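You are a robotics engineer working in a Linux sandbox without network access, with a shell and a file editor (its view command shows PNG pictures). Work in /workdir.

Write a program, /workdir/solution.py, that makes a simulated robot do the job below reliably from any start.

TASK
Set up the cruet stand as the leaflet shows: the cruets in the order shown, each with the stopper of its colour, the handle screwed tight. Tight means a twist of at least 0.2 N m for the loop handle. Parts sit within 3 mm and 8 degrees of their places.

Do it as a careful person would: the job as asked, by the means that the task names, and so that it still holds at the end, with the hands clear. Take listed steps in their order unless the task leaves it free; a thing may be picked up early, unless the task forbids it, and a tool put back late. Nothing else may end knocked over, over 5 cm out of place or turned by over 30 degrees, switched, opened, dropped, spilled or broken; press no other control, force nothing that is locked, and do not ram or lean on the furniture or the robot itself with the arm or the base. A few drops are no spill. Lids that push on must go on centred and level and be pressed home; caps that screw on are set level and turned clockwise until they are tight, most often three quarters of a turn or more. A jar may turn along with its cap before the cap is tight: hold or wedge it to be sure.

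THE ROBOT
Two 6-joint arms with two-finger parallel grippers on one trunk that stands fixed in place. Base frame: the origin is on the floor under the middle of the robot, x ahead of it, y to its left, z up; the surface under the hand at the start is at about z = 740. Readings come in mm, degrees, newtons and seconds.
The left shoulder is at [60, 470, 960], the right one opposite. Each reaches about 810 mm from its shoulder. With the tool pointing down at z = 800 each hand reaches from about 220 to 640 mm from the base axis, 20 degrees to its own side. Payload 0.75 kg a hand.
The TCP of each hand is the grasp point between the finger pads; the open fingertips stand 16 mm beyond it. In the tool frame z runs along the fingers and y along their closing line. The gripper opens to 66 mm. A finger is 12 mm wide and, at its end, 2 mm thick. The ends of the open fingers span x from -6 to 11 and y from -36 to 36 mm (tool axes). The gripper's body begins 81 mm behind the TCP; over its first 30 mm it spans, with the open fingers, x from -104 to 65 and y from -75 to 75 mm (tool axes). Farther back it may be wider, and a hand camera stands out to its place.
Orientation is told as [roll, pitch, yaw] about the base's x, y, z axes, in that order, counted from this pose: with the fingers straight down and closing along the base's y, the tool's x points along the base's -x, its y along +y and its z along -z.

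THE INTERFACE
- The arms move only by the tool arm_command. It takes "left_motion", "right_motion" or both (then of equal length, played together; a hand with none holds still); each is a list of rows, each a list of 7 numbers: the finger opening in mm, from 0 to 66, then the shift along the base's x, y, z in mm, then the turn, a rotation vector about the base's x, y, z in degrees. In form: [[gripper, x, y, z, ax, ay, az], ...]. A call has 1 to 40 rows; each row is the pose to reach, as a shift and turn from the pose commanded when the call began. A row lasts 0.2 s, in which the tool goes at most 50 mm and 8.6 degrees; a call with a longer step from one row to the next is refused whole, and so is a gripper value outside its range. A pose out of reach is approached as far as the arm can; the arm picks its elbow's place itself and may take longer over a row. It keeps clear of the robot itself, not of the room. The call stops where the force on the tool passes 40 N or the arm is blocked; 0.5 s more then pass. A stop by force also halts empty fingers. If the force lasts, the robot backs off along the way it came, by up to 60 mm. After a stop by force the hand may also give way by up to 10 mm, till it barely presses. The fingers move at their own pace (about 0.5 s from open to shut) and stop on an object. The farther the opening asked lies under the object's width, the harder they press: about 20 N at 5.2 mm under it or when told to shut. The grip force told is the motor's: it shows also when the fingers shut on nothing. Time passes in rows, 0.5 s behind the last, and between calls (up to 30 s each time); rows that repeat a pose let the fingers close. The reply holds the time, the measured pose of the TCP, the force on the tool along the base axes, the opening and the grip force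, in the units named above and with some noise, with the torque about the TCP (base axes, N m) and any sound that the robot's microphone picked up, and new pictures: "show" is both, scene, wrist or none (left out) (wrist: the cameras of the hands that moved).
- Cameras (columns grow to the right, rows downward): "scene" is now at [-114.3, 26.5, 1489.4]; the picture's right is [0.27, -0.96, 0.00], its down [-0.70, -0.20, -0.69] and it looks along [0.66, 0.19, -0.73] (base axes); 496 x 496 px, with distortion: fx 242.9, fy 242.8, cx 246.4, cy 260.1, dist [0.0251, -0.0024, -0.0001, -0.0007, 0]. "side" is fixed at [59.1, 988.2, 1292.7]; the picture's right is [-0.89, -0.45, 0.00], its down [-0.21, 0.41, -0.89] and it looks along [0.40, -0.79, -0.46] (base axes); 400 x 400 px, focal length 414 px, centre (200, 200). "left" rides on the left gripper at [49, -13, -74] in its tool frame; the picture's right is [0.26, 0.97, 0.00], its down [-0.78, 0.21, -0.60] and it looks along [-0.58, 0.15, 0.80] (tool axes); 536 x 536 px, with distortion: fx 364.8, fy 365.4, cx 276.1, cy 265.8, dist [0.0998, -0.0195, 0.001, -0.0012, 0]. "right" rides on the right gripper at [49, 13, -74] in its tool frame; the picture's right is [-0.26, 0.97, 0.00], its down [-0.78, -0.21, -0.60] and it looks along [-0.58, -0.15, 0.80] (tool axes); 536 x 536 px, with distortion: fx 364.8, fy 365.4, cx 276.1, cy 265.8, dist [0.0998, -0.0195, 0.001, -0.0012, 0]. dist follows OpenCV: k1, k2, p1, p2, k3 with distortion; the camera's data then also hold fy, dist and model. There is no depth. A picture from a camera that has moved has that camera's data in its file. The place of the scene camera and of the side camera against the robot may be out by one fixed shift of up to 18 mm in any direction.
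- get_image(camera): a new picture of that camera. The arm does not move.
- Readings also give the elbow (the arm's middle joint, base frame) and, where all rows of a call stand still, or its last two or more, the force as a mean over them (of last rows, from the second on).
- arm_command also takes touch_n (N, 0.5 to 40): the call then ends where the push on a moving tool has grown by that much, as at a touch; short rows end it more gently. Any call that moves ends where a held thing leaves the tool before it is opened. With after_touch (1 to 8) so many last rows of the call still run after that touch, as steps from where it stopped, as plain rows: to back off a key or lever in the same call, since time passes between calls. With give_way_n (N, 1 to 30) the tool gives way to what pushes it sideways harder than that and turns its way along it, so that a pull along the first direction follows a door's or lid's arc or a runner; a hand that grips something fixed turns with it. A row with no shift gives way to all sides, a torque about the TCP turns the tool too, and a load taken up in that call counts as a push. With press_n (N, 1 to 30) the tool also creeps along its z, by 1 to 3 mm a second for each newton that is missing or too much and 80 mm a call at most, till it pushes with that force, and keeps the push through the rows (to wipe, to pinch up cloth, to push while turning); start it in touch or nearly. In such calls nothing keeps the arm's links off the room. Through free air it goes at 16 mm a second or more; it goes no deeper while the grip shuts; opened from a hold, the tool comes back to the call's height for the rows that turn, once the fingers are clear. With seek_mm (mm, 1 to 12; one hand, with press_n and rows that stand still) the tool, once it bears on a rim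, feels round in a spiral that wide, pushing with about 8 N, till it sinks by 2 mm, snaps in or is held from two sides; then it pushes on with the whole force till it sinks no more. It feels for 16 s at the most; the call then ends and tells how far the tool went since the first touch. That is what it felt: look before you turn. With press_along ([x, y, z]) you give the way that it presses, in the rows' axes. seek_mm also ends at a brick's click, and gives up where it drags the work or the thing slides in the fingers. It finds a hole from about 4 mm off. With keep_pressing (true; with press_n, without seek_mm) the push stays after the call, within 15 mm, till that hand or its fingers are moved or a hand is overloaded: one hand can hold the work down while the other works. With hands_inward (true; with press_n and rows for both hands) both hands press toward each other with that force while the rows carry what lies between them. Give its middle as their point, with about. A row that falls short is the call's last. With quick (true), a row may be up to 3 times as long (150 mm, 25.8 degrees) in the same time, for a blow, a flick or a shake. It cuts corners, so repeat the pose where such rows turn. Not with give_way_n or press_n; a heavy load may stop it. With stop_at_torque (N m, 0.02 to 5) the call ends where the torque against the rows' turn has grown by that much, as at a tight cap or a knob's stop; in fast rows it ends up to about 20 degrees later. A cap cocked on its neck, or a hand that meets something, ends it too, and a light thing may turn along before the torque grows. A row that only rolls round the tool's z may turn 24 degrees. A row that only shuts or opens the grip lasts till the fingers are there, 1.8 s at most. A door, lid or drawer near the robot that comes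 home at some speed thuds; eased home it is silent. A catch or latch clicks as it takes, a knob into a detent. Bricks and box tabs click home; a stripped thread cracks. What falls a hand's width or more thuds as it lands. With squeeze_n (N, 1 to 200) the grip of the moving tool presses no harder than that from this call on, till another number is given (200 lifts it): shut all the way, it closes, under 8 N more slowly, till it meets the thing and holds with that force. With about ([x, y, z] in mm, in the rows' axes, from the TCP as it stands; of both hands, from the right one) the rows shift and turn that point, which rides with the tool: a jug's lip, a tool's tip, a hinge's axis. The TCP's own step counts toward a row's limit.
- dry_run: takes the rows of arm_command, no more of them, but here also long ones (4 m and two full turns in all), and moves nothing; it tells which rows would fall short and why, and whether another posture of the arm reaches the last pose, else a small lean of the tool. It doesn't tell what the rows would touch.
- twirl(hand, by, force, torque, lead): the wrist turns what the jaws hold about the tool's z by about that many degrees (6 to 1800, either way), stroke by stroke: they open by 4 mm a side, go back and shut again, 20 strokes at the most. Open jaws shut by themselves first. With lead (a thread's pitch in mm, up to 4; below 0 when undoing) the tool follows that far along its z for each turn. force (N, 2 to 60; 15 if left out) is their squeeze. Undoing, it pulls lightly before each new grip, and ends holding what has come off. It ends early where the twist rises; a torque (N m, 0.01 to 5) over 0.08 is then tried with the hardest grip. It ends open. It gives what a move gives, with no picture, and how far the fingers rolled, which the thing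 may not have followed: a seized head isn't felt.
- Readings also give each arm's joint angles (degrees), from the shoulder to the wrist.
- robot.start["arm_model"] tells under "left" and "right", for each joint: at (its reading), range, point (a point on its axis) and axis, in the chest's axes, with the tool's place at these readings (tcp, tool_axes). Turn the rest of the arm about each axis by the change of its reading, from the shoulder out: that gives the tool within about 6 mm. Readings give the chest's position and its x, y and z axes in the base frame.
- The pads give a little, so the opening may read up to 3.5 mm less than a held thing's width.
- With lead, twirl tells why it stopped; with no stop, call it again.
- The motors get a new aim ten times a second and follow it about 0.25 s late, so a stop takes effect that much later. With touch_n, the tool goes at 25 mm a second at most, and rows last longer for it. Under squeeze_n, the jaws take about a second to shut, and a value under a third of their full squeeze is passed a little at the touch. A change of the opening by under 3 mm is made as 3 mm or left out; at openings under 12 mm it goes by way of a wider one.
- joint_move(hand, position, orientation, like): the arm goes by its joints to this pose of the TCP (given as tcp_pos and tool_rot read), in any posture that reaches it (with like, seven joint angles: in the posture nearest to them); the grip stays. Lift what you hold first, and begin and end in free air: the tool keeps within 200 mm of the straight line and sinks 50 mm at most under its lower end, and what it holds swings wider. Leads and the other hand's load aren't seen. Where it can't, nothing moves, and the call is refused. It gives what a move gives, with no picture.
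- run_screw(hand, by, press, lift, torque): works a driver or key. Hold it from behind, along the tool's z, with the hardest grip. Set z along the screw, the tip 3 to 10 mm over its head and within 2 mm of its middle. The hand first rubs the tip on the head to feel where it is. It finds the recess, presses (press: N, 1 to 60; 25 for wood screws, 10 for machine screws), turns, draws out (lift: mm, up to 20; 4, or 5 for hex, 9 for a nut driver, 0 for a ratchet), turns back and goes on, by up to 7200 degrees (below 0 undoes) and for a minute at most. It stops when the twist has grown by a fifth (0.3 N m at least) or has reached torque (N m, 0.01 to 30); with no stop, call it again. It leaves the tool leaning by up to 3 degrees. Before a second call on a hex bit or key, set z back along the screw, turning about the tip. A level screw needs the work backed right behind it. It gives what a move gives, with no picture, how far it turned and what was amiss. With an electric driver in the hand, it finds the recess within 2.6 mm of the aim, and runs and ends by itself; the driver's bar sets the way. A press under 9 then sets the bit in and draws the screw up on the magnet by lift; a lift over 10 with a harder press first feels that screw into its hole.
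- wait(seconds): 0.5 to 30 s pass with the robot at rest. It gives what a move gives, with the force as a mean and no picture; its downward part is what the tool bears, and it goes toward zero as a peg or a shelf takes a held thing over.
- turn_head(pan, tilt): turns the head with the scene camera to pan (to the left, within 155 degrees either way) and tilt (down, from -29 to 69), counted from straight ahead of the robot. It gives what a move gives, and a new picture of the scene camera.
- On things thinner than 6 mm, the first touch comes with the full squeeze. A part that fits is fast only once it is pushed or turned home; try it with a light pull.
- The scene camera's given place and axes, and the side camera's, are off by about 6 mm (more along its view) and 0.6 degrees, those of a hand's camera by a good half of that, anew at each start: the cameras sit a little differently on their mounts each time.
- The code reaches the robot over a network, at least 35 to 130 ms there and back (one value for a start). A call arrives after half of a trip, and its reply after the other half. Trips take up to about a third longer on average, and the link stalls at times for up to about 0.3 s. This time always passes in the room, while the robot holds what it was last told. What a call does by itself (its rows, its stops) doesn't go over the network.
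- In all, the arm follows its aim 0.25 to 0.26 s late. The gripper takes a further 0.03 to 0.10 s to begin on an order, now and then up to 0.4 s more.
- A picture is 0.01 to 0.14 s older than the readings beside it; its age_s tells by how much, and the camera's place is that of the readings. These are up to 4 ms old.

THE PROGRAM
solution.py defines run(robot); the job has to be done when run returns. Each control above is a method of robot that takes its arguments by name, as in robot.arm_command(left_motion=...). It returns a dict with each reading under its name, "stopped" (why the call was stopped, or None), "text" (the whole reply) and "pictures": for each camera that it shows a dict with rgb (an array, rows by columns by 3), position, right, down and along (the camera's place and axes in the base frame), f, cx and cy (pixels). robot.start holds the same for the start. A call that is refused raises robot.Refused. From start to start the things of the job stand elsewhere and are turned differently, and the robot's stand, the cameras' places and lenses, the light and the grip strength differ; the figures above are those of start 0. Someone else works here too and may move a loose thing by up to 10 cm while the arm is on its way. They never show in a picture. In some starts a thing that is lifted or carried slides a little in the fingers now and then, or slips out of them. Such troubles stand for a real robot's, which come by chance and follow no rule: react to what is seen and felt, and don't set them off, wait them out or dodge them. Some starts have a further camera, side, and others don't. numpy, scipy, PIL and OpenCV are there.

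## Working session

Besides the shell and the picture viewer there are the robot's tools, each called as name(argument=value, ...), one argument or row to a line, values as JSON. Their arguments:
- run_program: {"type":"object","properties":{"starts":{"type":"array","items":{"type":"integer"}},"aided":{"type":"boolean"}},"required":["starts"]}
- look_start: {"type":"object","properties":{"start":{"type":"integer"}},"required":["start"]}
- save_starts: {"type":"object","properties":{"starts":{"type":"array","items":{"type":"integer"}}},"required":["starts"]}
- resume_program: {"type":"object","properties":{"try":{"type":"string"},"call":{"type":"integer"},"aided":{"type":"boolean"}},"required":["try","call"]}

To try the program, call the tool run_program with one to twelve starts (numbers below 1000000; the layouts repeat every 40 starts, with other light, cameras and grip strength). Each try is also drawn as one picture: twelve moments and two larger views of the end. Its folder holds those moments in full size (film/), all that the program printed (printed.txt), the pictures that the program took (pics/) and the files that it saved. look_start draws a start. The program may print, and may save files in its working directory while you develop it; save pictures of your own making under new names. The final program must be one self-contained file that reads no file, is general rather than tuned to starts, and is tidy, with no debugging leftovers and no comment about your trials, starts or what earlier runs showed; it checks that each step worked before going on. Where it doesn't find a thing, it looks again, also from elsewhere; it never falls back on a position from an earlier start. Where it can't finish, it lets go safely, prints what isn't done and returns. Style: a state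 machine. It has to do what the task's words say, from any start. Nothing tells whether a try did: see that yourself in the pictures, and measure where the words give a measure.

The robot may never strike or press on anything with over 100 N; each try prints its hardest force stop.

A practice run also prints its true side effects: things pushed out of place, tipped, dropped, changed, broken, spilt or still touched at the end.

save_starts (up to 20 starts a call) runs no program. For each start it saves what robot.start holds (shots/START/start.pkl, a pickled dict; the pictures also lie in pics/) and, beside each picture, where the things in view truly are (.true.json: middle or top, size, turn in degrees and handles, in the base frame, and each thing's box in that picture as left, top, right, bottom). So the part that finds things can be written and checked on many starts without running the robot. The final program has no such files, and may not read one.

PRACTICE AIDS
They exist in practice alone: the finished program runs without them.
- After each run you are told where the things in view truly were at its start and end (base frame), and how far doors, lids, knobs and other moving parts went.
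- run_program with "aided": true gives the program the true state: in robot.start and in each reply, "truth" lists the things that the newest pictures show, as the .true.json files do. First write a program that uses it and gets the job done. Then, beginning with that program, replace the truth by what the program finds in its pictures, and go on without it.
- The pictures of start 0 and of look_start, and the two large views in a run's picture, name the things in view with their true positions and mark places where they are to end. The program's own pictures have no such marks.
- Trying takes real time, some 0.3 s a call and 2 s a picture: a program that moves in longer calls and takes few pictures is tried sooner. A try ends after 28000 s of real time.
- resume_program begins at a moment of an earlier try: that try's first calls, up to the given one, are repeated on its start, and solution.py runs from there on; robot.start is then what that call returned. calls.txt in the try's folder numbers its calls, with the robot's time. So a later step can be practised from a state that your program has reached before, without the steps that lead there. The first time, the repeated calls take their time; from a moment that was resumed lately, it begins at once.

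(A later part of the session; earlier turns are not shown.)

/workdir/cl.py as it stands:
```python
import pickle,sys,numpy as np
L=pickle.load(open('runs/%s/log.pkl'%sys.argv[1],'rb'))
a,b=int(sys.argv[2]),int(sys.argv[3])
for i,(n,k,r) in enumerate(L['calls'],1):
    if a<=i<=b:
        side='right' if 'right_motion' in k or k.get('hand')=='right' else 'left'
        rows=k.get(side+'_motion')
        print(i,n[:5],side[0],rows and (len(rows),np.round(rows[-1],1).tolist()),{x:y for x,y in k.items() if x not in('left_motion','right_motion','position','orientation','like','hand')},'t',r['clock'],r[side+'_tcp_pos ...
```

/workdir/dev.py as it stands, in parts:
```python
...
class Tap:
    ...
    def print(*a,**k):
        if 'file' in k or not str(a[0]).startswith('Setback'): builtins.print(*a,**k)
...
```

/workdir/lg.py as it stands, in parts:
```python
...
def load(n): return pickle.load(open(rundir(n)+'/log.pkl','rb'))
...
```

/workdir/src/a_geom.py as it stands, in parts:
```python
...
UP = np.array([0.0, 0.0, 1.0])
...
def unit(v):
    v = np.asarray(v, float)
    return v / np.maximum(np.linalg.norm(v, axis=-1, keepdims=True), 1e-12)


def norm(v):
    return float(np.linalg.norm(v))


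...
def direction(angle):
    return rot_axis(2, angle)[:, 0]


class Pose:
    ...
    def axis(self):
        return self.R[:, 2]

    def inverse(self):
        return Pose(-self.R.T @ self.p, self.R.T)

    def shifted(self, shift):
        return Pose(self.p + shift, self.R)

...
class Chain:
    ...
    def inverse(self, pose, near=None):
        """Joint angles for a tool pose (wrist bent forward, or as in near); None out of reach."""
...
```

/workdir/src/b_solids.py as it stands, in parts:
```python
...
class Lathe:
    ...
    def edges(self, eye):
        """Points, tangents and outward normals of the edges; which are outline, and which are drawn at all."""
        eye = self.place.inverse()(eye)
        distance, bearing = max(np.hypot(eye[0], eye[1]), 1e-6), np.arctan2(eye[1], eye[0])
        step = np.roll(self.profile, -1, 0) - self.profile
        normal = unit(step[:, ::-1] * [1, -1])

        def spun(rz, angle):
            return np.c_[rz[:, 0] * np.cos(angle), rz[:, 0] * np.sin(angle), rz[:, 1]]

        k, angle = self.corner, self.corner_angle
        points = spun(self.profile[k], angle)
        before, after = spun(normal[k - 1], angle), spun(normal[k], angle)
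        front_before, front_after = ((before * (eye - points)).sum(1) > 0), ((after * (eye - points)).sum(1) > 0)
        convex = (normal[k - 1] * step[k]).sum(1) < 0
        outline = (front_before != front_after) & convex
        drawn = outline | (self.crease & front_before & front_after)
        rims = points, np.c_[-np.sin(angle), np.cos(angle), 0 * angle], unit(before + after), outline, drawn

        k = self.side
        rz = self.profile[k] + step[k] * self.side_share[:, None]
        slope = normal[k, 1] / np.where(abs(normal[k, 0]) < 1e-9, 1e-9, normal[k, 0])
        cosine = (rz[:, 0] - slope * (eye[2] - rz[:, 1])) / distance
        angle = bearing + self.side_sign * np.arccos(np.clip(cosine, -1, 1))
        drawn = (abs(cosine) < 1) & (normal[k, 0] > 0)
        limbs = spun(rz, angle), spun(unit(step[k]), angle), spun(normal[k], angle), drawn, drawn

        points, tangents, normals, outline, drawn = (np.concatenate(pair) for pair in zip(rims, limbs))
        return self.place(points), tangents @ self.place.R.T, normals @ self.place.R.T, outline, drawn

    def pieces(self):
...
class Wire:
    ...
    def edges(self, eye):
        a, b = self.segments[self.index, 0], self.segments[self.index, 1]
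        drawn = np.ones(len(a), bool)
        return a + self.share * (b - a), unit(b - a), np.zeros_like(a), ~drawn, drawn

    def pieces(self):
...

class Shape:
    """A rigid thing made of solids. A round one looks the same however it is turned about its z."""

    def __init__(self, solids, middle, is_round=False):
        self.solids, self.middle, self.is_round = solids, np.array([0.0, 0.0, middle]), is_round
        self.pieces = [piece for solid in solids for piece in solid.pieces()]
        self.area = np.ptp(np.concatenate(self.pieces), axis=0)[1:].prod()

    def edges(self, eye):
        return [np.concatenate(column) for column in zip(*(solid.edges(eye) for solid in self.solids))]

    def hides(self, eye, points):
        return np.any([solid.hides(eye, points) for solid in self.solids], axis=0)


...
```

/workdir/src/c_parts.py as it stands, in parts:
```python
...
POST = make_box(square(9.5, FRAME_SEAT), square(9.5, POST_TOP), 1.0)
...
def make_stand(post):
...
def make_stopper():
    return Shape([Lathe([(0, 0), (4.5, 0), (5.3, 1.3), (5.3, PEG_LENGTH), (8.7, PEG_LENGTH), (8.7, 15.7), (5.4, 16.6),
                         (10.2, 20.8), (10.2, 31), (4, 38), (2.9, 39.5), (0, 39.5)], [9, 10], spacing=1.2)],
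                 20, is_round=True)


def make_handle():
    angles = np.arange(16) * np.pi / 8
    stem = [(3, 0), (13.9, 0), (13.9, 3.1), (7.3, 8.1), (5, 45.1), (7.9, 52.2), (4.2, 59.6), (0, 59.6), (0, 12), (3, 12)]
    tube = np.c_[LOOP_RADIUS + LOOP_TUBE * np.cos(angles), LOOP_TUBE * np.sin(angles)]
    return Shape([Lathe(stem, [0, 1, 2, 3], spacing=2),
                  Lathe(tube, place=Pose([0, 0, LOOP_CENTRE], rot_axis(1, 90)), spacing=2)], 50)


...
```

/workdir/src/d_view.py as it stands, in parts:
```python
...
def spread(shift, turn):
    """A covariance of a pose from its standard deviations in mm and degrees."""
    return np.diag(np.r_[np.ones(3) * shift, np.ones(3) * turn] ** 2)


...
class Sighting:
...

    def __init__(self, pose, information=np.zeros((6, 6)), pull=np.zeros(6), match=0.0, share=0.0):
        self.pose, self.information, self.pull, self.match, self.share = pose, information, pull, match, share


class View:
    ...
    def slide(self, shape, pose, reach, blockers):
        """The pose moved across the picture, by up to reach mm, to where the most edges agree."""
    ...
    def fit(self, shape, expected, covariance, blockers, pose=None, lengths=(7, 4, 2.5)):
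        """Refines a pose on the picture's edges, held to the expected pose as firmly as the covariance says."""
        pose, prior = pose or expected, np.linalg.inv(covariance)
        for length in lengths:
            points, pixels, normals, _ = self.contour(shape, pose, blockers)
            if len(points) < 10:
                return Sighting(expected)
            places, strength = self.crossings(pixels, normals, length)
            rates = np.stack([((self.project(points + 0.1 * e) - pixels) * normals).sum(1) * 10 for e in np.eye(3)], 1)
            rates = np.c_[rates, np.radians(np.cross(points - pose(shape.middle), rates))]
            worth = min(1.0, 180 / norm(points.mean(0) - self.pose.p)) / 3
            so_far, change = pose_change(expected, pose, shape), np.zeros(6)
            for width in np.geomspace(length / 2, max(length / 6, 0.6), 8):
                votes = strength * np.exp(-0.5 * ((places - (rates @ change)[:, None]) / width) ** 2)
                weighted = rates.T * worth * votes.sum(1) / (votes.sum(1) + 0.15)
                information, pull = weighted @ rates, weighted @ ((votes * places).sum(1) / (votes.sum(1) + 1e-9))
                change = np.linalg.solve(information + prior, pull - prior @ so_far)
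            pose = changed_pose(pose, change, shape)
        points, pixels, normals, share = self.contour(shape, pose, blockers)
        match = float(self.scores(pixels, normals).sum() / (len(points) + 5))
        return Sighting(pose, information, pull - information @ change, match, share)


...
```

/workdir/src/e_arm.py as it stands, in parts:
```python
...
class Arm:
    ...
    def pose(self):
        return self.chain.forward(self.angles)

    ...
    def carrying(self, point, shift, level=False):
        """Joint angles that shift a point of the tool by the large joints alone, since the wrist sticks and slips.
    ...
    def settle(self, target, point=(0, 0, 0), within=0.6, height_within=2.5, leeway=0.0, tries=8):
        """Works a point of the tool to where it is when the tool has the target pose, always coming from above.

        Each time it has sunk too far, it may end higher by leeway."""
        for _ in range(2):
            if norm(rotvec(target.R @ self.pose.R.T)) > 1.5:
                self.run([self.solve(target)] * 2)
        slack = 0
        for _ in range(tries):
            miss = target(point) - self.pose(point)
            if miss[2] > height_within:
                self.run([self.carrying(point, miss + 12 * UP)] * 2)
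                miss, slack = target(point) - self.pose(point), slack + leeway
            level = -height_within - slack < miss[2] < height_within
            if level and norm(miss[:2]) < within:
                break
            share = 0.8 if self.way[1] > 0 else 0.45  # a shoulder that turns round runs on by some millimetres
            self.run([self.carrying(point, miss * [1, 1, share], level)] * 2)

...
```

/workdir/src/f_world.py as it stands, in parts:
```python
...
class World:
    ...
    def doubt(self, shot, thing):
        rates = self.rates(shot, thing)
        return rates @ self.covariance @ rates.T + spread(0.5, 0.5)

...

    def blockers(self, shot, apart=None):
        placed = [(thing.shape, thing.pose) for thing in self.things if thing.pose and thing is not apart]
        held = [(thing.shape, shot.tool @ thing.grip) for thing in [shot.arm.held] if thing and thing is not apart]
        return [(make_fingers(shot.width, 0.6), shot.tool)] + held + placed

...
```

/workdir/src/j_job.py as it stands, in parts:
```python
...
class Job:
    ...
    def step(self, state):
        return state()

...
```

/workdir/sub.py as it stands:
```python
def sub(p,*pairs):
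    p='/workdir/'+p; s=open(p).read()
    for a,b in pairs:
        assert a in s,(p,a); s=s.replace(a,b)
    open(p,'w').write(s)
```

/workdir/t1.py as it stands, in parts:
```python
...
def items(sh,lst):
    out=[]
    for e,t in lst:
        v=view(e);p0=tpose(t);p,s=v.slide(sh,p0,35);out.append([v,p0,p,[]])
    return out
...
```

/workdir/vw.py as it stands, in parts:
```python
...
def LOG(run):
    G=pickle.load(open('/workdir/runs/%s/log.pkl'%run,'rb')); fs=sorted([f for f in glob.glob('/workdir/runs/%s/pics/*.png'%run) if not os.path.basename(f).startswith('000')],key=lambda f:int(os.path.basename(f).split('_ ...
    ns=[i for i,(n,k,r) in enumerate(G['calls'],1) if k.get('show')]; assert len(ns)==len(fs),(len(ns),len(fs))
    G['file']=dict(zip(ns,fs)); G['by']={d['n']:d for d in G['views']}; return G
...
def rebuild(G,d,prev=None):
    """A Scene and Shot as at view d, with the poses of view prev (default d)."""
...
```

```bash
cd /workdir && python3 - <<'E'
import glob,re,numpy as np,collections
np.set_printoptions(suppress=True,precision=1)
D=collections.defaultdict(list)
for f in glob.glob('runs/03[23]_*/trace.txt'):
    if '033_start16' in f: continue
    for l in open(f):
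        m=re.search(r'(entry|entered|down|in) (?:\w+ )?(frame|cruet|stopper|handle) \[(.*?)\]',l)
        if m: v=np.array(m[3].split(),float); D[m[2],m[1]].append([np.hypot(*v[:2]),v[2]])
for k,v in sorted(D.items()): v=np.array(v); print(k,len(v),'xy',np.percentile(v[:,0],[50,95,100]),'z',np.percentile(v[:,1],[0,5,50,95,100]))
E
python3 cl.py 033_start13 218 258 | cut -c1-175
```

```text
('cruet', 'down') 64 xy [1.5 4.2 5.2] z [-0.3  0.2  1.   1.8  2.3]
('cruet', 'entered') 36 xy [2.4 5.5 8.5] z [14.3 16.9 25.8 29.4 30.7]
('cruet', 'entry') 64 xy [0.5 2.1 2.9] z [36.2 36.6 38.  44.6 48.3]
('cruet', 'in') 64 xy [1.1 3.1 4. ] z [0.2 0.6 1.2 1.9 2.2]
('frame', 'down') 17 xy [0.3 0.8 0.9] z [-0.4 -0.4  0.2 18.  18.2]
('frame', 'entered') 9 xy [2.5 3.8 3.9] z [25.7 25.8 26.7 30.2 31.8]
('frame', 'entry') 17 xy [0.4 1.1 1.8] z [37.5 37.7 38.3 40.7 41.9]
('frame', 'in') 17 xy [0.2 0.7 0.8] z [-0.6 -0.3  0.2 18.5 18.5]
('handle', 'down') 16 xy [1.2 3.  3.3] z [1.9 2.2 3.1 4.4 4.6]
('handle', 'entered') 9 xy [1.6 2.5 2.6] z [3.5 3.7 5.3 7.6 8.6]
('handle', 'entry') 16 xy [0.5 1.6 1.7] z [14.8 14.8 16.1 19.1 22.8]
('handle', 'in') 16 xy [0.5 0.9 0.9] z [2.  2.1 2.7 4.6 4.9]
('stopper', 'down') 67 xy [1.6 4.  7.2] z [-1.9 -0.7 -0.1  2.  13.6]
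('stopper', 'entered') 36 xy [2.1 3.9 4.6] z [0.  0.8 4.7 7.2 7.7]
('stopper', 'entry') 67 xy [0.5 1.4 2.9] z [14.  15.1 16.9 20.8 23.2]
('stopper', 'in') 67 xy [0.9 3.  5.8] z [-1.6 -1.  -0.2  1.3 13.9]
218 arm_c r (3, [0.0, 3.4, -1.6, -24.4, 0.3, -0.1, -0.3]) {} t 332.1 [438.9, 38.7, 890.6] F [0.9, 1.6, 3.4] M [-0.2, 0.12, 0.06] w 19.6 24.9 q6 -32.1  
219 arm_c r (1, [0.0, 0.0, 0.0, 0.0, 0.0, 0.0, 0.0]) {'show': 'wrist'} t 332.9 [438.9, 38.5, 889.7] F [1.2, 2.0, 2.7] M [-0.2, 0.09, 0.05] w 19.6 25.5 q6 -32.1  
220 arm_c r (2, [0.0, 1.5, 0.4, -4.9, -0.2, 0.2, -0.1]) {} t 334.0 [439.7, 38.0, 884.0] F [-1.3, -0.3, 1.2] M [-0.2, 0.11, 0.06] w 19.6 24.3 q6 -32.5  
221 arm_c r (6, [0.0, 0.5, 0.6, -13.2, -0.7, 0.6, -0.0]) {'touch_n': 9} t 335.6 [438.8, 36.7, 876.1] F [-6.5, -6.2, -2.0] M [0.18, -0.15, -0.09] w 19.6 25.7 q6 -32.1 stopped i
222 joint r None {} t 336.4 [438.5, 36.1, 870.9] F [1.0, 0.1, 1.1] M [0.08, -0.02, -0.03] w 19.6 24.9 q6 -32.1  
223 arm_c r (14, [0.0, 0.2, 3.4, -35.1, 1.2, -1.2, -0.2]) {'touch_n': 9} t 338.9 [439.2, 38.0, 846.3] F [-2.6, -3.1, -0.2] M [0.14, -0.25, -0.05] w 19.1 25.0 q6 -33.6 stopped 
224 joint r None {} t 339.7 [439.1, 37.9, 846.2] F [0.6, -0.9, 7.0] M [-0.08, 0.0, 0.05] w 19.1 25.6 q6 -33.6  
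225 arm_c r (1, [0.0, 2.7, 3.0, 17.6, 1.3, -1.1, -0.0]) {'show': 'wrist'} t 340.4 [439.0, 38.0, 846.3] F [3.6, 3.9, 1.2] M [-0.1, 0.03, 0.02] w 19.1 25.0 q6 -33.8  
226 joint r None {} t 341.4 [439.0, 37.9, 846.2] F [-1.0, -1.4, 6.6] M [-0.11, -0.04, 0.07] w 19.1 24.7 q6 -33.9  
227 arm_c r (3, [42.0, 2.8, 3.0, 17.6, 1.3, -1.2, 0.0]) {} t 342.6 [438.7, 37.5, 843.4] F [0.4, 0.0, -0.4] M [0.07, -0.13, -0.02] w 42.2 0.0 q6 -33.9  
228 arm_c r (5, [42.0, -0.2, -0.2, 60.2, 0.9, -0.8, 0.1]) {} t 344.1 [437.7, 36.8, 886.5] F [-0.5, -1.3, -5.0] M [0.13, -0.13, -0.08] w 42.2 0.1 q6 -31.4  
229 arm_c r (3, [66.0, 0.0, 0.0, 0.0, 0.0, 0.0, 0.0]) {} t 345.5 [437.9, 37.2, 890.1] F [-1.1, -1.8, -3.0] M [0.15, -0.09, -0.11] w 66.0 0.1 q6 -31.4  
230 arm_c r (1, [66.0, 0.0, 0.0, 0.0, 0.0, 0.0, 0.0]) {'show': 'wrist'} t 346.2 [438.0, 37.3, 890.6] F [-1.2, 0.2, -4.2] M [0.19, -0.11, -0.05] w 66.0 0.0 q6 -31.4  
231 arm_c r (5, [66.0, -2.8, -2.6, 58.0, -0.1, 0.1, 0.2]) {} t 348.1 [437.4, 36.6, 945.3] F [0.9, -0.9, -4.2] M [0.18, -0.08, -0.05] w 66.0 0.1 q6 -28.4  
232 arm_c r (18, [66.0, -68.9, -475.4, 46.1, -19.5, 27.1, -72.7]) {} t 352.4 [372.9, -435.6, 1020.3] F [7.0, 1.4, 1.8] M [0.07, -0.23, 0.05] w 66.0 0.0 q6 7.4  
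233 arm_c l (17, [66.0, -3.6, -432.4, -140.0, 1.7, -17.1, 14.3]) {} t 356.4 [355.2, 19.4, 874.3] F [-5.8, 10.5, 1.3] M [0.15, 0.12, 0.01] w 66.0 0.0 q6 81.3  
234 arm_c l (1, [66.0, 0.0, 0.0, 0.0, 0.0, 0.0, 0.0]) {'show': 'wrist'} t 357.1 [355.3, 19.2, 874.3] F [-5.4, 9.3, 0.6] M [0.14, 0.16, 0.0] w 66.0 0.1 q6 81.3  
235 arm_c l (4, [66.0, -1.6, 1.7, -64.4, 0.5, -0.1, -0.3]) {} t 359.1 [355.6, 17.7, 814.7] F [1.4, -1.4, 3.0] M [0.16, 0.15, 0.07] w 66.0 0.1 q6 83.8  
236 arm_c l (1, [66.0, 0.0, 0.0, 0.0, 0.0, 0.0, 0.0]) {'show': 'wrist'} t 359.8 [355.5, 17.8, 814.2] F [0.9, -2.1, 3.0] M [0.18, 0.13, 0.07] w 66.0 0.1 q6 83.8  
237 arm_c l (3, [40.0, -0.0, 0.1, -9.1, -0.3, -0.3, 0.2]) {} t 361.6 [355.8, 17.0, 806.4] F [1.4, -2.1, 2.4] M [0.18, 0.08, 0.04] w 40.0 0.1 q6 84.9  
238 arm_c l (2, [40.0, 0.6, 1.7, -1.0, 0.2, 0.1, 0.1]) {} t 362.5 [354.5, 18.5, 803.4] F [1.0, -2.1, 3.5] M [0.18, 0.15, 0.04] w 40.0 0.0 q6 85.0  
239 arm_c l (8, [40.0, 2.4, 0.8, -28.4, -0.1, 0.2, 0.2]) {'touch_n': 16} t 364.8 [356.6, 19.8, 776.4] F [0.4, -0.8, 2.5] M [0.22, 0.13, 0.12] w 40.0 0.0 q6 85.8  
240 arm_c l (1, [40.0, 0.0, 0.0, 0.0, 0.0, 0.0, 0.0]) {'show': 'wrist'} t 365.6 [357.0, 20.2, 775.6] F [-0.2, 1.3, 2.2] M [0.17, 0.09, 0.06] w 40.0 0.1 q6 85.8  
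241 arm_c l (2, [40.0, -1.4, -2.8, 1.3, -0.2, -0.1, -0.3]) {} t 367.0 [355.9, 20.5, 773.8] F [-5.1, 10.5, 1.2] M [-0.23, -0.08, -0.09] w 40.0 0.1 q6 85.9  
242 arm_c l (2, [40.0, 1.2, -5.6, 29.6, -2.4, -1.2, -0.2]) {} t 367.9 [354.3, 18.1, 781.8] F [4.6, -6.6, -4.6] M [-0.18, 0.01, -0.04] w 40.0 0.0 q6 86.0  
243 arm_c l (2, [40.0, 0.1, 9.6, -33.5, 2.9, 1.5, 0.5]) {} t 368.9 [356.0, 22.1, 772.8] F [-1.1, 2.2, 2.4] M [0.12, 0.03, 0.01] w 40.0 0.2 q6 86.2  
244 arm_c l (2, [40.0, 0.7, -8.3, 33.4, -2.9, -1.5, -0.3]) {} t 369.8 [355.7, 20.3, 783.4] F [4.9, -11.9, -3.3] M [0.15, 0.04, 0.03] w 40.0 0.1 q6 86.2  
245 arm_c l (2, [40.0, -3.5, 4.2, -30.8, 2.5, 1.3, -0.1]) {} t 370.8 [353.8, 21.7, 772.6] F [-5.3, 9.5, 2.1] M [-0.06, -0.06, -0.04] w 40.0 0.0 q6 86.1  
246 arm_c l (2, [40.0, 3.5, -7.3, 33.8, -3.0, -1.5, -0.0]) {} t 371.7 [354.8, 18.8, 784.2] F [3.2, -5.8, -4.1] M [0.14, 0.06, 0.05] w 40.0 0.1 q6 86.0  
247 arm_c l (2, [40.0, -2.2, 6.4, -32.3, 2.7, 1.4, 0.1]) {} t 372.7 [354.2, 19.7, 773.8] F [-5.3, 10.2, 2.0] M [0.03, -0.05, -0.04] w 40.0 0.0 q6 86.1  
248 arm_c l (2, [40.0, 4.1, -3.4, 30.5, -2.5, -1.3, 0.2]) {} t 373.6 [356.2, 17.9, 783.7] F [2.7, -7.1, -4.6] M [-0.14, -0.05, -0.02] w 40.0 0.0 q6 86.0  
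249 arm_c l (2, [40.0, -5.9, 7.6, -35.1, 3.2, 1.7, -0.2]) {} t 374.6 [354.5, 22.0, 772.1] F [-1.5, 4.7, 2.8] M [0.04, 0.05, -0.01] w 40.0 0.1 q6 86.3  
250 arm_c l (2, [40.0, 2.8, -7.5, 33.0, -2.9, -1.5, -0.1]) {} t 375.5 [354.5, 19.6, 781.9] F [4.1, -8.1, -4.0] M [0.05, -0.03, 0.01] w 40.0 0.0 q6 86.1  
251 arm_c l (2, [40.0, -2.3, 5.6, -31.8, 2.6, 1.3, 0.1]) {} t 376.6 [353.9, 21.5, 772.0] F [-5.2, 9.8, 1.8] M [-0.13, -0.05, -0.06] w 40.0 0.1 q6 86.1  
252 arm_c l (2, [40.0, 3.0, -7.2, 33.8, -2.9, -1.5, -0.1]) {} t 377.5 [355.3, 18.1, 782.9] F [3.9, -8.0, -3.9] M [-0.07, 0.0, -0.03] w 40.0 0.0 q6 86.0  
253 arm_c l (2, [40.0, -3.5, 7.8, -33.6, 3.0, 1.5, 0.0]) {} t 378.5 [353.5, 21.9, 771.5] F [-4.1, 8.9, 1.8] M [-0.14, -0.02, -0.01] w 40.0 0.0 q6 86.1  
254 arm_c l (2, [40.0, 3.4, -7.1, 32.6, -2.9, -1.5, -0.0]) {} t 379.6 [354.9, 18.9, 782.5] F [3.7, -6.7, -4.6] M [-0.1, -0.08, -0.04] w 40.0 0.1 q6 86.1  
255 arm_c l (2, [40.0, -2.9, 6.6, -32.7, 2.8, 1.4, 0.0]) {} t 380.5 [353.3, 21.6, 772.6] F [-3.3, 6.6, 1.9] M [0.13, 0.0, 0.0] w 40.0 0.0 q6 86.3  
256 arm_c l (12, [40.0, -3.1, 1.6, 175.9, -1.9, -0.3, 0.6]) {} t 383.5 [351.8, 21.9, 922.7] F [-0.4, -0.4, -4.4] M [-0.15, -0.12, -0.05] w 40.0 0.1 q6 79.6  
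257 arm_c l (6, [66.0, 1.8, -6.2, -48.0, 1.4, -13.8, -15.2]) {} t 385.4 [353.5, 16.4, 879.0] F [3.2, -11.8, -1.9] M [0.14, 0.03, 0.09] w 66.0 0.0 q6 79.9  
258 arm_c l (1, [66.0, 0.0, 0.0, 0.0, 0.0, 0.0, 0.0]) {'show': 'wrist'} t 386.1 [353.4, 16.4, 879.4] F [5.3, -10.4, -1.8] M [0.19, 0.06, 0.09] w 66.0 0.0 q6 79.9  
```

```bash
cd /workdir && grep -n "is_round\|\.edges(\|blockers(" src/*.py | grep -v "def " | cut -c1-170; cat mock2.py | head -120; cp -r src src_033
```

```text
src/b_solids.py:126:        self.solids, self.middle, self.is_round = solids, np.array([0.0, 0.0, middle]), is_round
src/b_solids.py:131:        return [np.concatenate(column) for column in zip(*(solid.edges(eye) for solid in self.solids))]
src/c_parts.py:41:                         (0, 70)], [9, 11], spacing=2)], 50, is_round=True)
src/c_parts.py:47:                 20, is_round=True)
src/d_view.py:94:        points, tangents, _, _, drawn = shape.edges(eye)
src/f_world.py:100:        doubt, blockers = self.doubt(shot, thing), self.blockers(shot, thing)
src/g_find.py:100:        points, tangents, _, _, drawn = shape.edges(pose.inverse()(UP * 1e4))
src/h_scene.py:31:            cover &= ~shot.silhouette(self.blockers(shot, thing)[:1])
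src/h_scene.py:36:        if shot.contour(thing.shape, thing.pose, self.blockers(shot, thing))[3] < 0.3:
src/h_scene.py:49:        expected, blockers = tool @ thing.grip, self.blockers(shot, thing)
src/h_scene.py:73:        blockers = self.blockers(shot, thing)
src/h_scene.py:78:        blockers = self.blockers(shot, thing)
src/h_scene.py:114:        kind, shape, blockers, rivals = thing.kind, thing.shape, self.blockers(shot, thing), []
src/h_scene.py:150:        post, blockers = Shape([POST], 52), self.blockers(shot)
src/h_scene.py:166:            open_view = ~shot.silhouette(self.blockers(shot))
src/h_scene.py:189:            known = cv2.dilate(np.uint8(shot.silhouette(self.blockers(shot))), np.ones((11, 11), np.uint8))
src/j_job.py:178:                scene.table_colour[arm] = np.median([table_colour(shot, scene.blockers(shot)) for shot in shots[-5:]], axis=0)
# runs the job's states on a fake robot with fake sight and random faults, to catch crashes
from t22 import *
import sv,traceback,random,types
G=Job.__init__.__globals__
class Refused(Exception): pass
class Fake:
    Refused=Refused
    def __init__(s,n,rnd):
        s.start=pickle.load(open('/workdir/shots/%d/start.pkl'%n,'rb')); s.st={}; s.n=0; s.rnd=rnd; s.job=None; s.fault=0
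        for h in('left','right'):
            q=np.array(s.start[h+'_joint angles'])[[0,1,3,4,5,6]]; s.st[h]=[Chain(h).forward(q),q,66.]
    def rep(s,stopped=None):
        r=dict(s.start); s.n+=1; r['stopped']=stopped; J=s.job
        for h,(P,q,g) in s.st.items():
            r[h+'_tcp_pos']=list(P.p); r[h+'_tool_rot']=list(Rotation.from_matrix(P.R@TOOL_DOWN).as_euler('xyz',degrees=True)); r[h+'_joint angles']=list(np.insert(q,2,0)); r[h+'_gripper_width']=g
            r[h+'_moment']=list(-P.axis*(0.1+(max(J.turned-1300,0)/40 if J and J.arm.held is J.handle and J.handle.seated else 0)))
        return r
    def arm_command(s,left_motion=None,right_motion=None,**k):
        J=s.job; stopped=None
        for h,m in(('left',left_motion),('right',right_motion)):
            if m:
                assert 0<len(m)<=40,len(m); P0,_,g=s.st[h]
                for row in m:
                    P=Pose(P0.p+row[1:4],rot(row[4:])@P0.R); q=Chain(h).inverse(P,s.st[h][1])
                    if q is None or (q<JOINT_LOW).any() or (q>JOINT_HIGH).any(): print('  call',s.n,J.name,h,'out of reach',P.p.round(),q if q is None else q.round()); continue
                    if row[0]>0: g=row[0]
                    elif g>0 and not J.arm.held: g=J.move.grasp.width if J.move and s.rnd.random()>s.fault else 0.
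                    s.st[h]=[P,q,g]
                    if 'touch_n' in k and s.rnd.random()<s.fault/3: stopped='touch'; break
                if J.arm.held and J.arm.held is not J.stand and s.rnd.random()<s.fault/12: s.st[h][2]=0.; stopped='left the tool'; t=J.arm.held; t.seated or s.drop(t)
        return s.rep(stopped)
    def drop(s,t):
        T=Terrain(s.job.scene); t.fell=resting(t.kind,s.rnd.choice(T.spots(50)),s.rnd.uniform(0,360),t.kind!='frame')
    def __getattr__(s,n): return lambda **k:s.rep()
def go(a):
    n,fault=a; rnd=random.Random(n); F=Fake(n,rnd); F.fault=fault; W0,_=truth_scene(n); log=[]
    G['find_mount']=lambda p,t,o:(Pose([49,-13,-74]),1.)
    Arm.lead=lambda s,a,w:np.zeros(6)
    Arm.take_picture=lambda s:(s.follow([s.angles]),types.SimpleNamespace(arm=s,verdicts={}))[1]
    G['table_colour']=lambda *a:np.zeros(3)
    class J(Job):
        def step(s,state):
            s.name=state.__name__
            try: return state()
            except Setback as e: log.append(s.name+': '+str(e)); raise
            except Exception: print(traceback.format_exc()); s.setbacks+=10; raise
    job=J(F); job.name=''; F.job=job; S=job.scene; by={t.name:t for t in W0.things}
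    def observe(shot): shot.verdicts={t:rnd.random()>fault/4 or t is not shot.arm.held for t in S.things}
    def find(t,shots): t.shape,t.seated=SHAPES[t.kind],False; S.rest(t,getattr(t,'fell',None) or by[t.name].pose,1,1)
    def leaf(shots):
        if len(shots)>1 and n%2: return False
        S.order,S.wall,S.leaflets=W0.order,W0.wall,W0.leaflets; return True
    def mp(shots): S.clutter,S.on_table=W0.clutter,W0.on_table
    S.observe,S.find,S.read_leaflet,S.map_table=observe,find,leaf,mp; S.blockers=lambda *a:[]; S.check_stance=lambda *a:None; S.likeliest=lambda sh,t,p:p[0]
    S.post_yaw=lambda *a:10.; S.enter=S.follow=lambda *a:None
    G['print']=lambda *a:log.append(a[0][:200]) if a[0]!='Setback:' else None
    job.run(); return n,F.n,job.moves,job.setbacks,(log if not fault else log[-1:])
if __name__=='__main__':
    from multiprocessing import Pool
    for r in Pool(2).imap(go,[(n,float(sys.argv[2])) for n in eval(sys.argv[1])]): print(*r)
```

```bash
cd /workdir && cat sub.py && python3 - <<'E'
from sub import sub
sub('src/b_solids.py',
('''        """Points, tangents and outward normals of the edges; which are outline, and which are drawn at all."""''',
 '''        """Points and tangents of the edges, and which of them are drawn for an eye at this place."""'''),
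('''        outline = (front_before != front_after) & convex
        drawn = outline | (self.crease & front_before & front_after)
        rims = points, np.c_[-np.sin(angle), np.cos(angle), 0 * angle], unit(before + after), outline, drawn
''','''        drawn = ((front_before != front_after) & convex) | (self.crease & front_before & front_after)
        rims = points, np.c_[-np.sin(angle), np.cos(angle), 0 * angle], drawn
'''),
('''        drawn = (abs(cosine) < 1) & (normal[k, 0] > 0)
        limbs = spun(rz, angle), spun(unit(step[k]), angle), spun(normal[k], angle), drawn, drawn

        points, tangents, normals, outline, drawn = (np.concatenate(pair) for pair in zip(rims, limbs))
        return self.place(points), tangents @ self.place.R.T, normals @ self.place.R.T, outline, drawn
''','''        limbs = spun(rz, angle), spun(unit(step[k]), angle), (abs(cosine) < 1) & (normal[k, 0] > 0)

        points, tangents, drawn = (np.concatenate(pair) for pair in zip(rims, limbs))
        return self.place(points), tangents @ self.place.R.T, drawn
'''),
('''        drawn = np.ones(len(a), bool)
        return a + self.share * (b - a), unit(b - a), np.zeros_like(a), ~drawn, drawn
''','''        return a + self.share * (b - a), unit(b - a), np.ones(len(a), bool)
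'''),
('''class Shape:
    """A rigid thing made of solids. A round one looks the same however it is turned about its z."""

    def __init__(self, solids, middle, is_round=False):
        self.solids, self.middle, self.is_round = solids, np.array([0.0, 0.0, middle]), is_round
''','''class Placed:
    """A shape at a pose, as one of the solids of a larger shape."""

    def __init__(self, shape, pose):
        self.shape, self.pose, self.back = shape, pose, pose.inverse()

    def edges(self, eye):
        points, tangents, drawn = self.shape.edges(self.back(eye))
        return self.pose(points), tangents @ self.pose.R.T, drawn

    def pieces(self):
        return [self.pose(piece) for piece in self.shape.pieces]

    def hides(self, eye, points):
        return self.shape.hides(self.back(eye), self.back(points))


class Shape:
    """A rigid thing made of solids, with its middle so high on its z axis."""

    def __init__(self, solids, middle):
        self.solids, self.middle = solids, np.array([0.0, 0.0, middle])
'''))
sub('src/c_parts.py',("spacing=2)], 50, is_round=True)","spacing=2)], 50)"),
('''[9, 10], spacing=1.2)],
                 20, is_round=True)''','''[9, 10], spacing=1.2)], 20)'''))
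sub('src/d_view.py',("points, tangents, _, _, drawn = shape.edges(eye)","points, tangents, drawn = shape.edges(eye)"),
('''    def __init__(self, pose, information=np.zeros((6, 6)), pull=np.zeros(6), match=0.0, share=0.0):
        self.pose, self.information, self.pull, self.match, self.share = pose, information, pull, match, share
''','''    def __init__(self, pose, information=np.zeros((6, 6)), pull=np.zeros(6), match=0.0, share=0.0, count=0):
        self.pose, self.information, self.pull = pose, information, pull
        self.match, self.share, self.count = match, share, count
'''),
("pull - information @ change, match, share)","pull - information @ change, match, share, len(points))"))
sub('src/g_find.py',("points, tangents, _, _, drawn = shape.edges(","points, tangents, drawn = shape.edges("))
sub('src/f_world.py',('''    def blockers(self, shot, apart=None):
        placed = [(thing.shape, thing.pose) for thing in self.things if thing.pose and thing is not apart]
        held = [(thing.shape, shot.tool @ thing.grip) for thing in [shot.arm.held] if thing and thing is not apart]
''','''    def blockers(self, shot, *apart):
        """The fingers and all things, but for those named, as (shape, pose) pairs."""
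        placed = [(thing.shape, thing.pose) for thing in self.things if thing.pose and thing not in apart]
        held = [(thing.shape, shot.tool @ thing.grip) for thing in [shot.arm.held] if thing and thing not in apart]
'''))
sub('src/e_arm.py',('''        slack = 0
        for _ in range(tries):
            miss = target(point) - self.pose(point)
            if miss[2] > height_within:
                self.run([self.carrying(point, miss + 12 * UP)] * 2)
                miss, slack = target(point) - self.pose(point), slack + leeway
            level = -height_within - slack < miss[2] < height_within
''','''        sunk = 0
        for _ in range(tries):
            miss = target(point) - self.pose(point)
            if miss[2] > height_within:
                self.run([self.carrying(point, miss + min(12 + 7 * sunk, 26) * UP)] * 2)
                miss, sunk = target(point) - self.pose(point), sunk + 1
            level = -height_within - sunk * leeway < miss[2] < height_within
'''),
("Each time it has sunk too far, it may end higher by leeway.","Each time it has sunk too far, it starts again from higher up, and may end higher by leeway."))
E
cat > t47.py <<'E'
# compound check of the assembly: right and displaced models in all close views
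from vw import *
import sys,time
rng=np.random.default_rng(0)
out=[]
for run in sys.argv[1:]:
    G=LOG(run); V=G['views']
    for k,d in enumerate(V):
        if 'stand' not in d['poses'] or d['held']=='stand' or norm(d['poses']['stand'][0]+[0,0,40]-d['cam'][0])>330: continue
        if d['held']=='handle' and d['tag']!='insert': continue
        if rng.random()<.4: continue
        for trial in range(2):
            sc,shot,T=rebuild(G,d); st=T['stand']; st.shape=make_stand(POST)
            group=[t for t in T.values() if t.pose and norm(t.pose.p[:2]-st.pose.p[:2])<60]
            shift=direction(rng.uniform(0,360))*rng.uniform(25,100)*(trial>0)
            t0=time.time()
            whole=Shape([Placed(t.shape,st.pose.inverse()@t.pose) for t in group],40); B=sc.blockers(shot,*group); P=st.pose.shifted(shift)
            s=shot.fit(whole,P,sc.doubt(shot,st)+spread([3,3,1],[.5,.5,3]),B,shot.slide(whole,P,10,B))
            out.append((run,d['n'],d['tag'],d['held'],len(group),trial,norm(shift),s.match,s.share,s.count,norm(st.middle-shot.pose.p),time.time()-t0))
pickle.dump(out,open('t47_%s.pkl'%sys.argv[1],'wb'))
E
(timeout 560 python3 t47.py 033_start0 033_start1 033_start2 033_start3 033_start11 032_start4 032_start5 032_start7 & timeout 560 python3 t47.py 033_start13 033_start14 033_start15 033_start17 032_start8 032_start9 032_start10 032_start12; wait); ls t47_*
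```

```text
def sub(p,*pairs):
    p='/workdir/'+p; s=open(p).read()
    for a,b in pairs:
        assert a in s,(p,a); s=s.replace(a,b)
    open(p,'w').write(s)
t47_033_start0.pkl
t47_033_start13.pkl
```

```bash
cd /workdir && cat > t48.py <<'E'
import pickle,glob,numpy as np
np.set_printoptions(suppress=True,precision=2,linewidth=200)
O=sum([pickle.load(open(f,'rb')) for f in glob.glob('t47_*.pkl')],[])
print('time',np.mean([o[-1] for o in O]))
for g in((1,1),(2,5),(6,11)):
  for lo,hi in((0,50),(50,100),(100,200),(200,400),(400,9999)):
    p=np.array([o[7] for o in O if g[0]<=o[4]<=g[1] and lo<=o[9]<hi and o[5]==0] or [9]); n=np.array([o[7] for o in O if g[0]<=o[4]<=g[1] and lo<=o[9]<hi and o[5]] or [9])
    print(g,(lo,hi),'pos',len(p),np.percentile(p,[0,2,10,50]),'neg',len(n),np.percentile(n,[50,90,98,100]))
for o in sorted([o for o in O if o[5]==0 and o[9]>=100],key=lambda o:o[7])[:12]: print(*o[:5],np.array(o[7:11]))
E
python3 t48.py
```

```text
time 0.05879558703142726
(1, 1) (0, 50) pos 25 [0. 0. 0. 0.] neg 42 [0.   0.13 0.22 0.4 ]
(1, 1) (50, 100) pos 10 [0.39 0.39 0.4  0.47] neg 25 [0.08 0.15 0.35 0.43]
(1, 1) (100, 200) pos 14 [0.31 0.32 0.34 0.48] neg 24 [0.04 0.16 0.3  0.35]
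(1, 1) (200, 400) pos 99 [0.21 0.34 0.43 0.53] neg 44 [0.03 0.09 0.14 0.17]
(1, 1) (400, 9999) pos 4 [0.47 0.47 0.48 0.54] neg 17 [-0.    0.04  0.05  0.06]
(2, 5) (0, 50) pos 107 [0. 0. 0. 0.] neg 122 [0.   0.   0.29 0.47]
(2, 5) (50, 100) pos 15 [0.31 0.33 0.42 0.54] neg 15 [0.05 0.21 0.31 0.33]
(2, 5) (100, 200) pos 32 [0.31 0.36 0.43 0.55] neg 28 [0.09 0.29 0.44 0.48]
(2, 5) (200, 400) pos 57 [0.41 0.41 0.44 0.53] neg 60 [0.06 0.13 0.32 0.34]
(2, 5) (400, 9999) pos 115 [0.35 0.39 0.44 0.54] neg 101 [0.04 0.09 0.21 0.3 ]
(6, 11) (0, 50) pos 139 [0. 0. 0. 0.] neg 153 [0.   0.   0.15 0.31]
(6, 11) (50, 100) pos 14 [0.35 0.37 0.41 0.47] neg 22 [0.07 0.19 0.25 0.3 ]
(6, 11) (100, 200) pos 26 [0.35 0.37 0.4  0.48] neg 36 [0.11 0.25 0.42 0.53]
(6, 11) (200, 400) pos 40 [0.3  0.38 0.43 0.51] neg 46 [0.08 0.2  0.47 0.52]
(6, 11) (400, 9999) pos 305 [0.31 0.34 0.42 0.49] neg 267 [0.05 0.17 0.28 0.44]
033_start13 36 approach None 1 [  0.21   0.68 271.    94.93]
033_start13 27 approach None 1 [  0.29   0.75 307.   120.68]
032_start8 396 set_down blue stopper 9 [  0.3    0.31 392.   287.03]
033_start17 112 insert frame 1 [  0.31   0.28 112.   103.35]
033_start14 240 approach None 5 [  0.31   0.12 136.   191.08]
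032_start5 474 approach None 10 [   0.31    0.99 1360.    318.35]
032_start8 404 set_down None 9 [   0.32    0.87 1067.    291.48]
033_start1 589 set_down None 9 [  0.32   0.77 918.   327.58]
032_start12 461 set_down None 10 [  0.33   0.68 799.   238.09]
033_start3 380 approach None 10 [   0.33    0.86 1111.    274.28]
033_start14 412 approach None 10 [   0.33    0.91 1127.    324.15]
033_start17 658 approach None 10 [   0.33    0.97 1674.    299.27]
```

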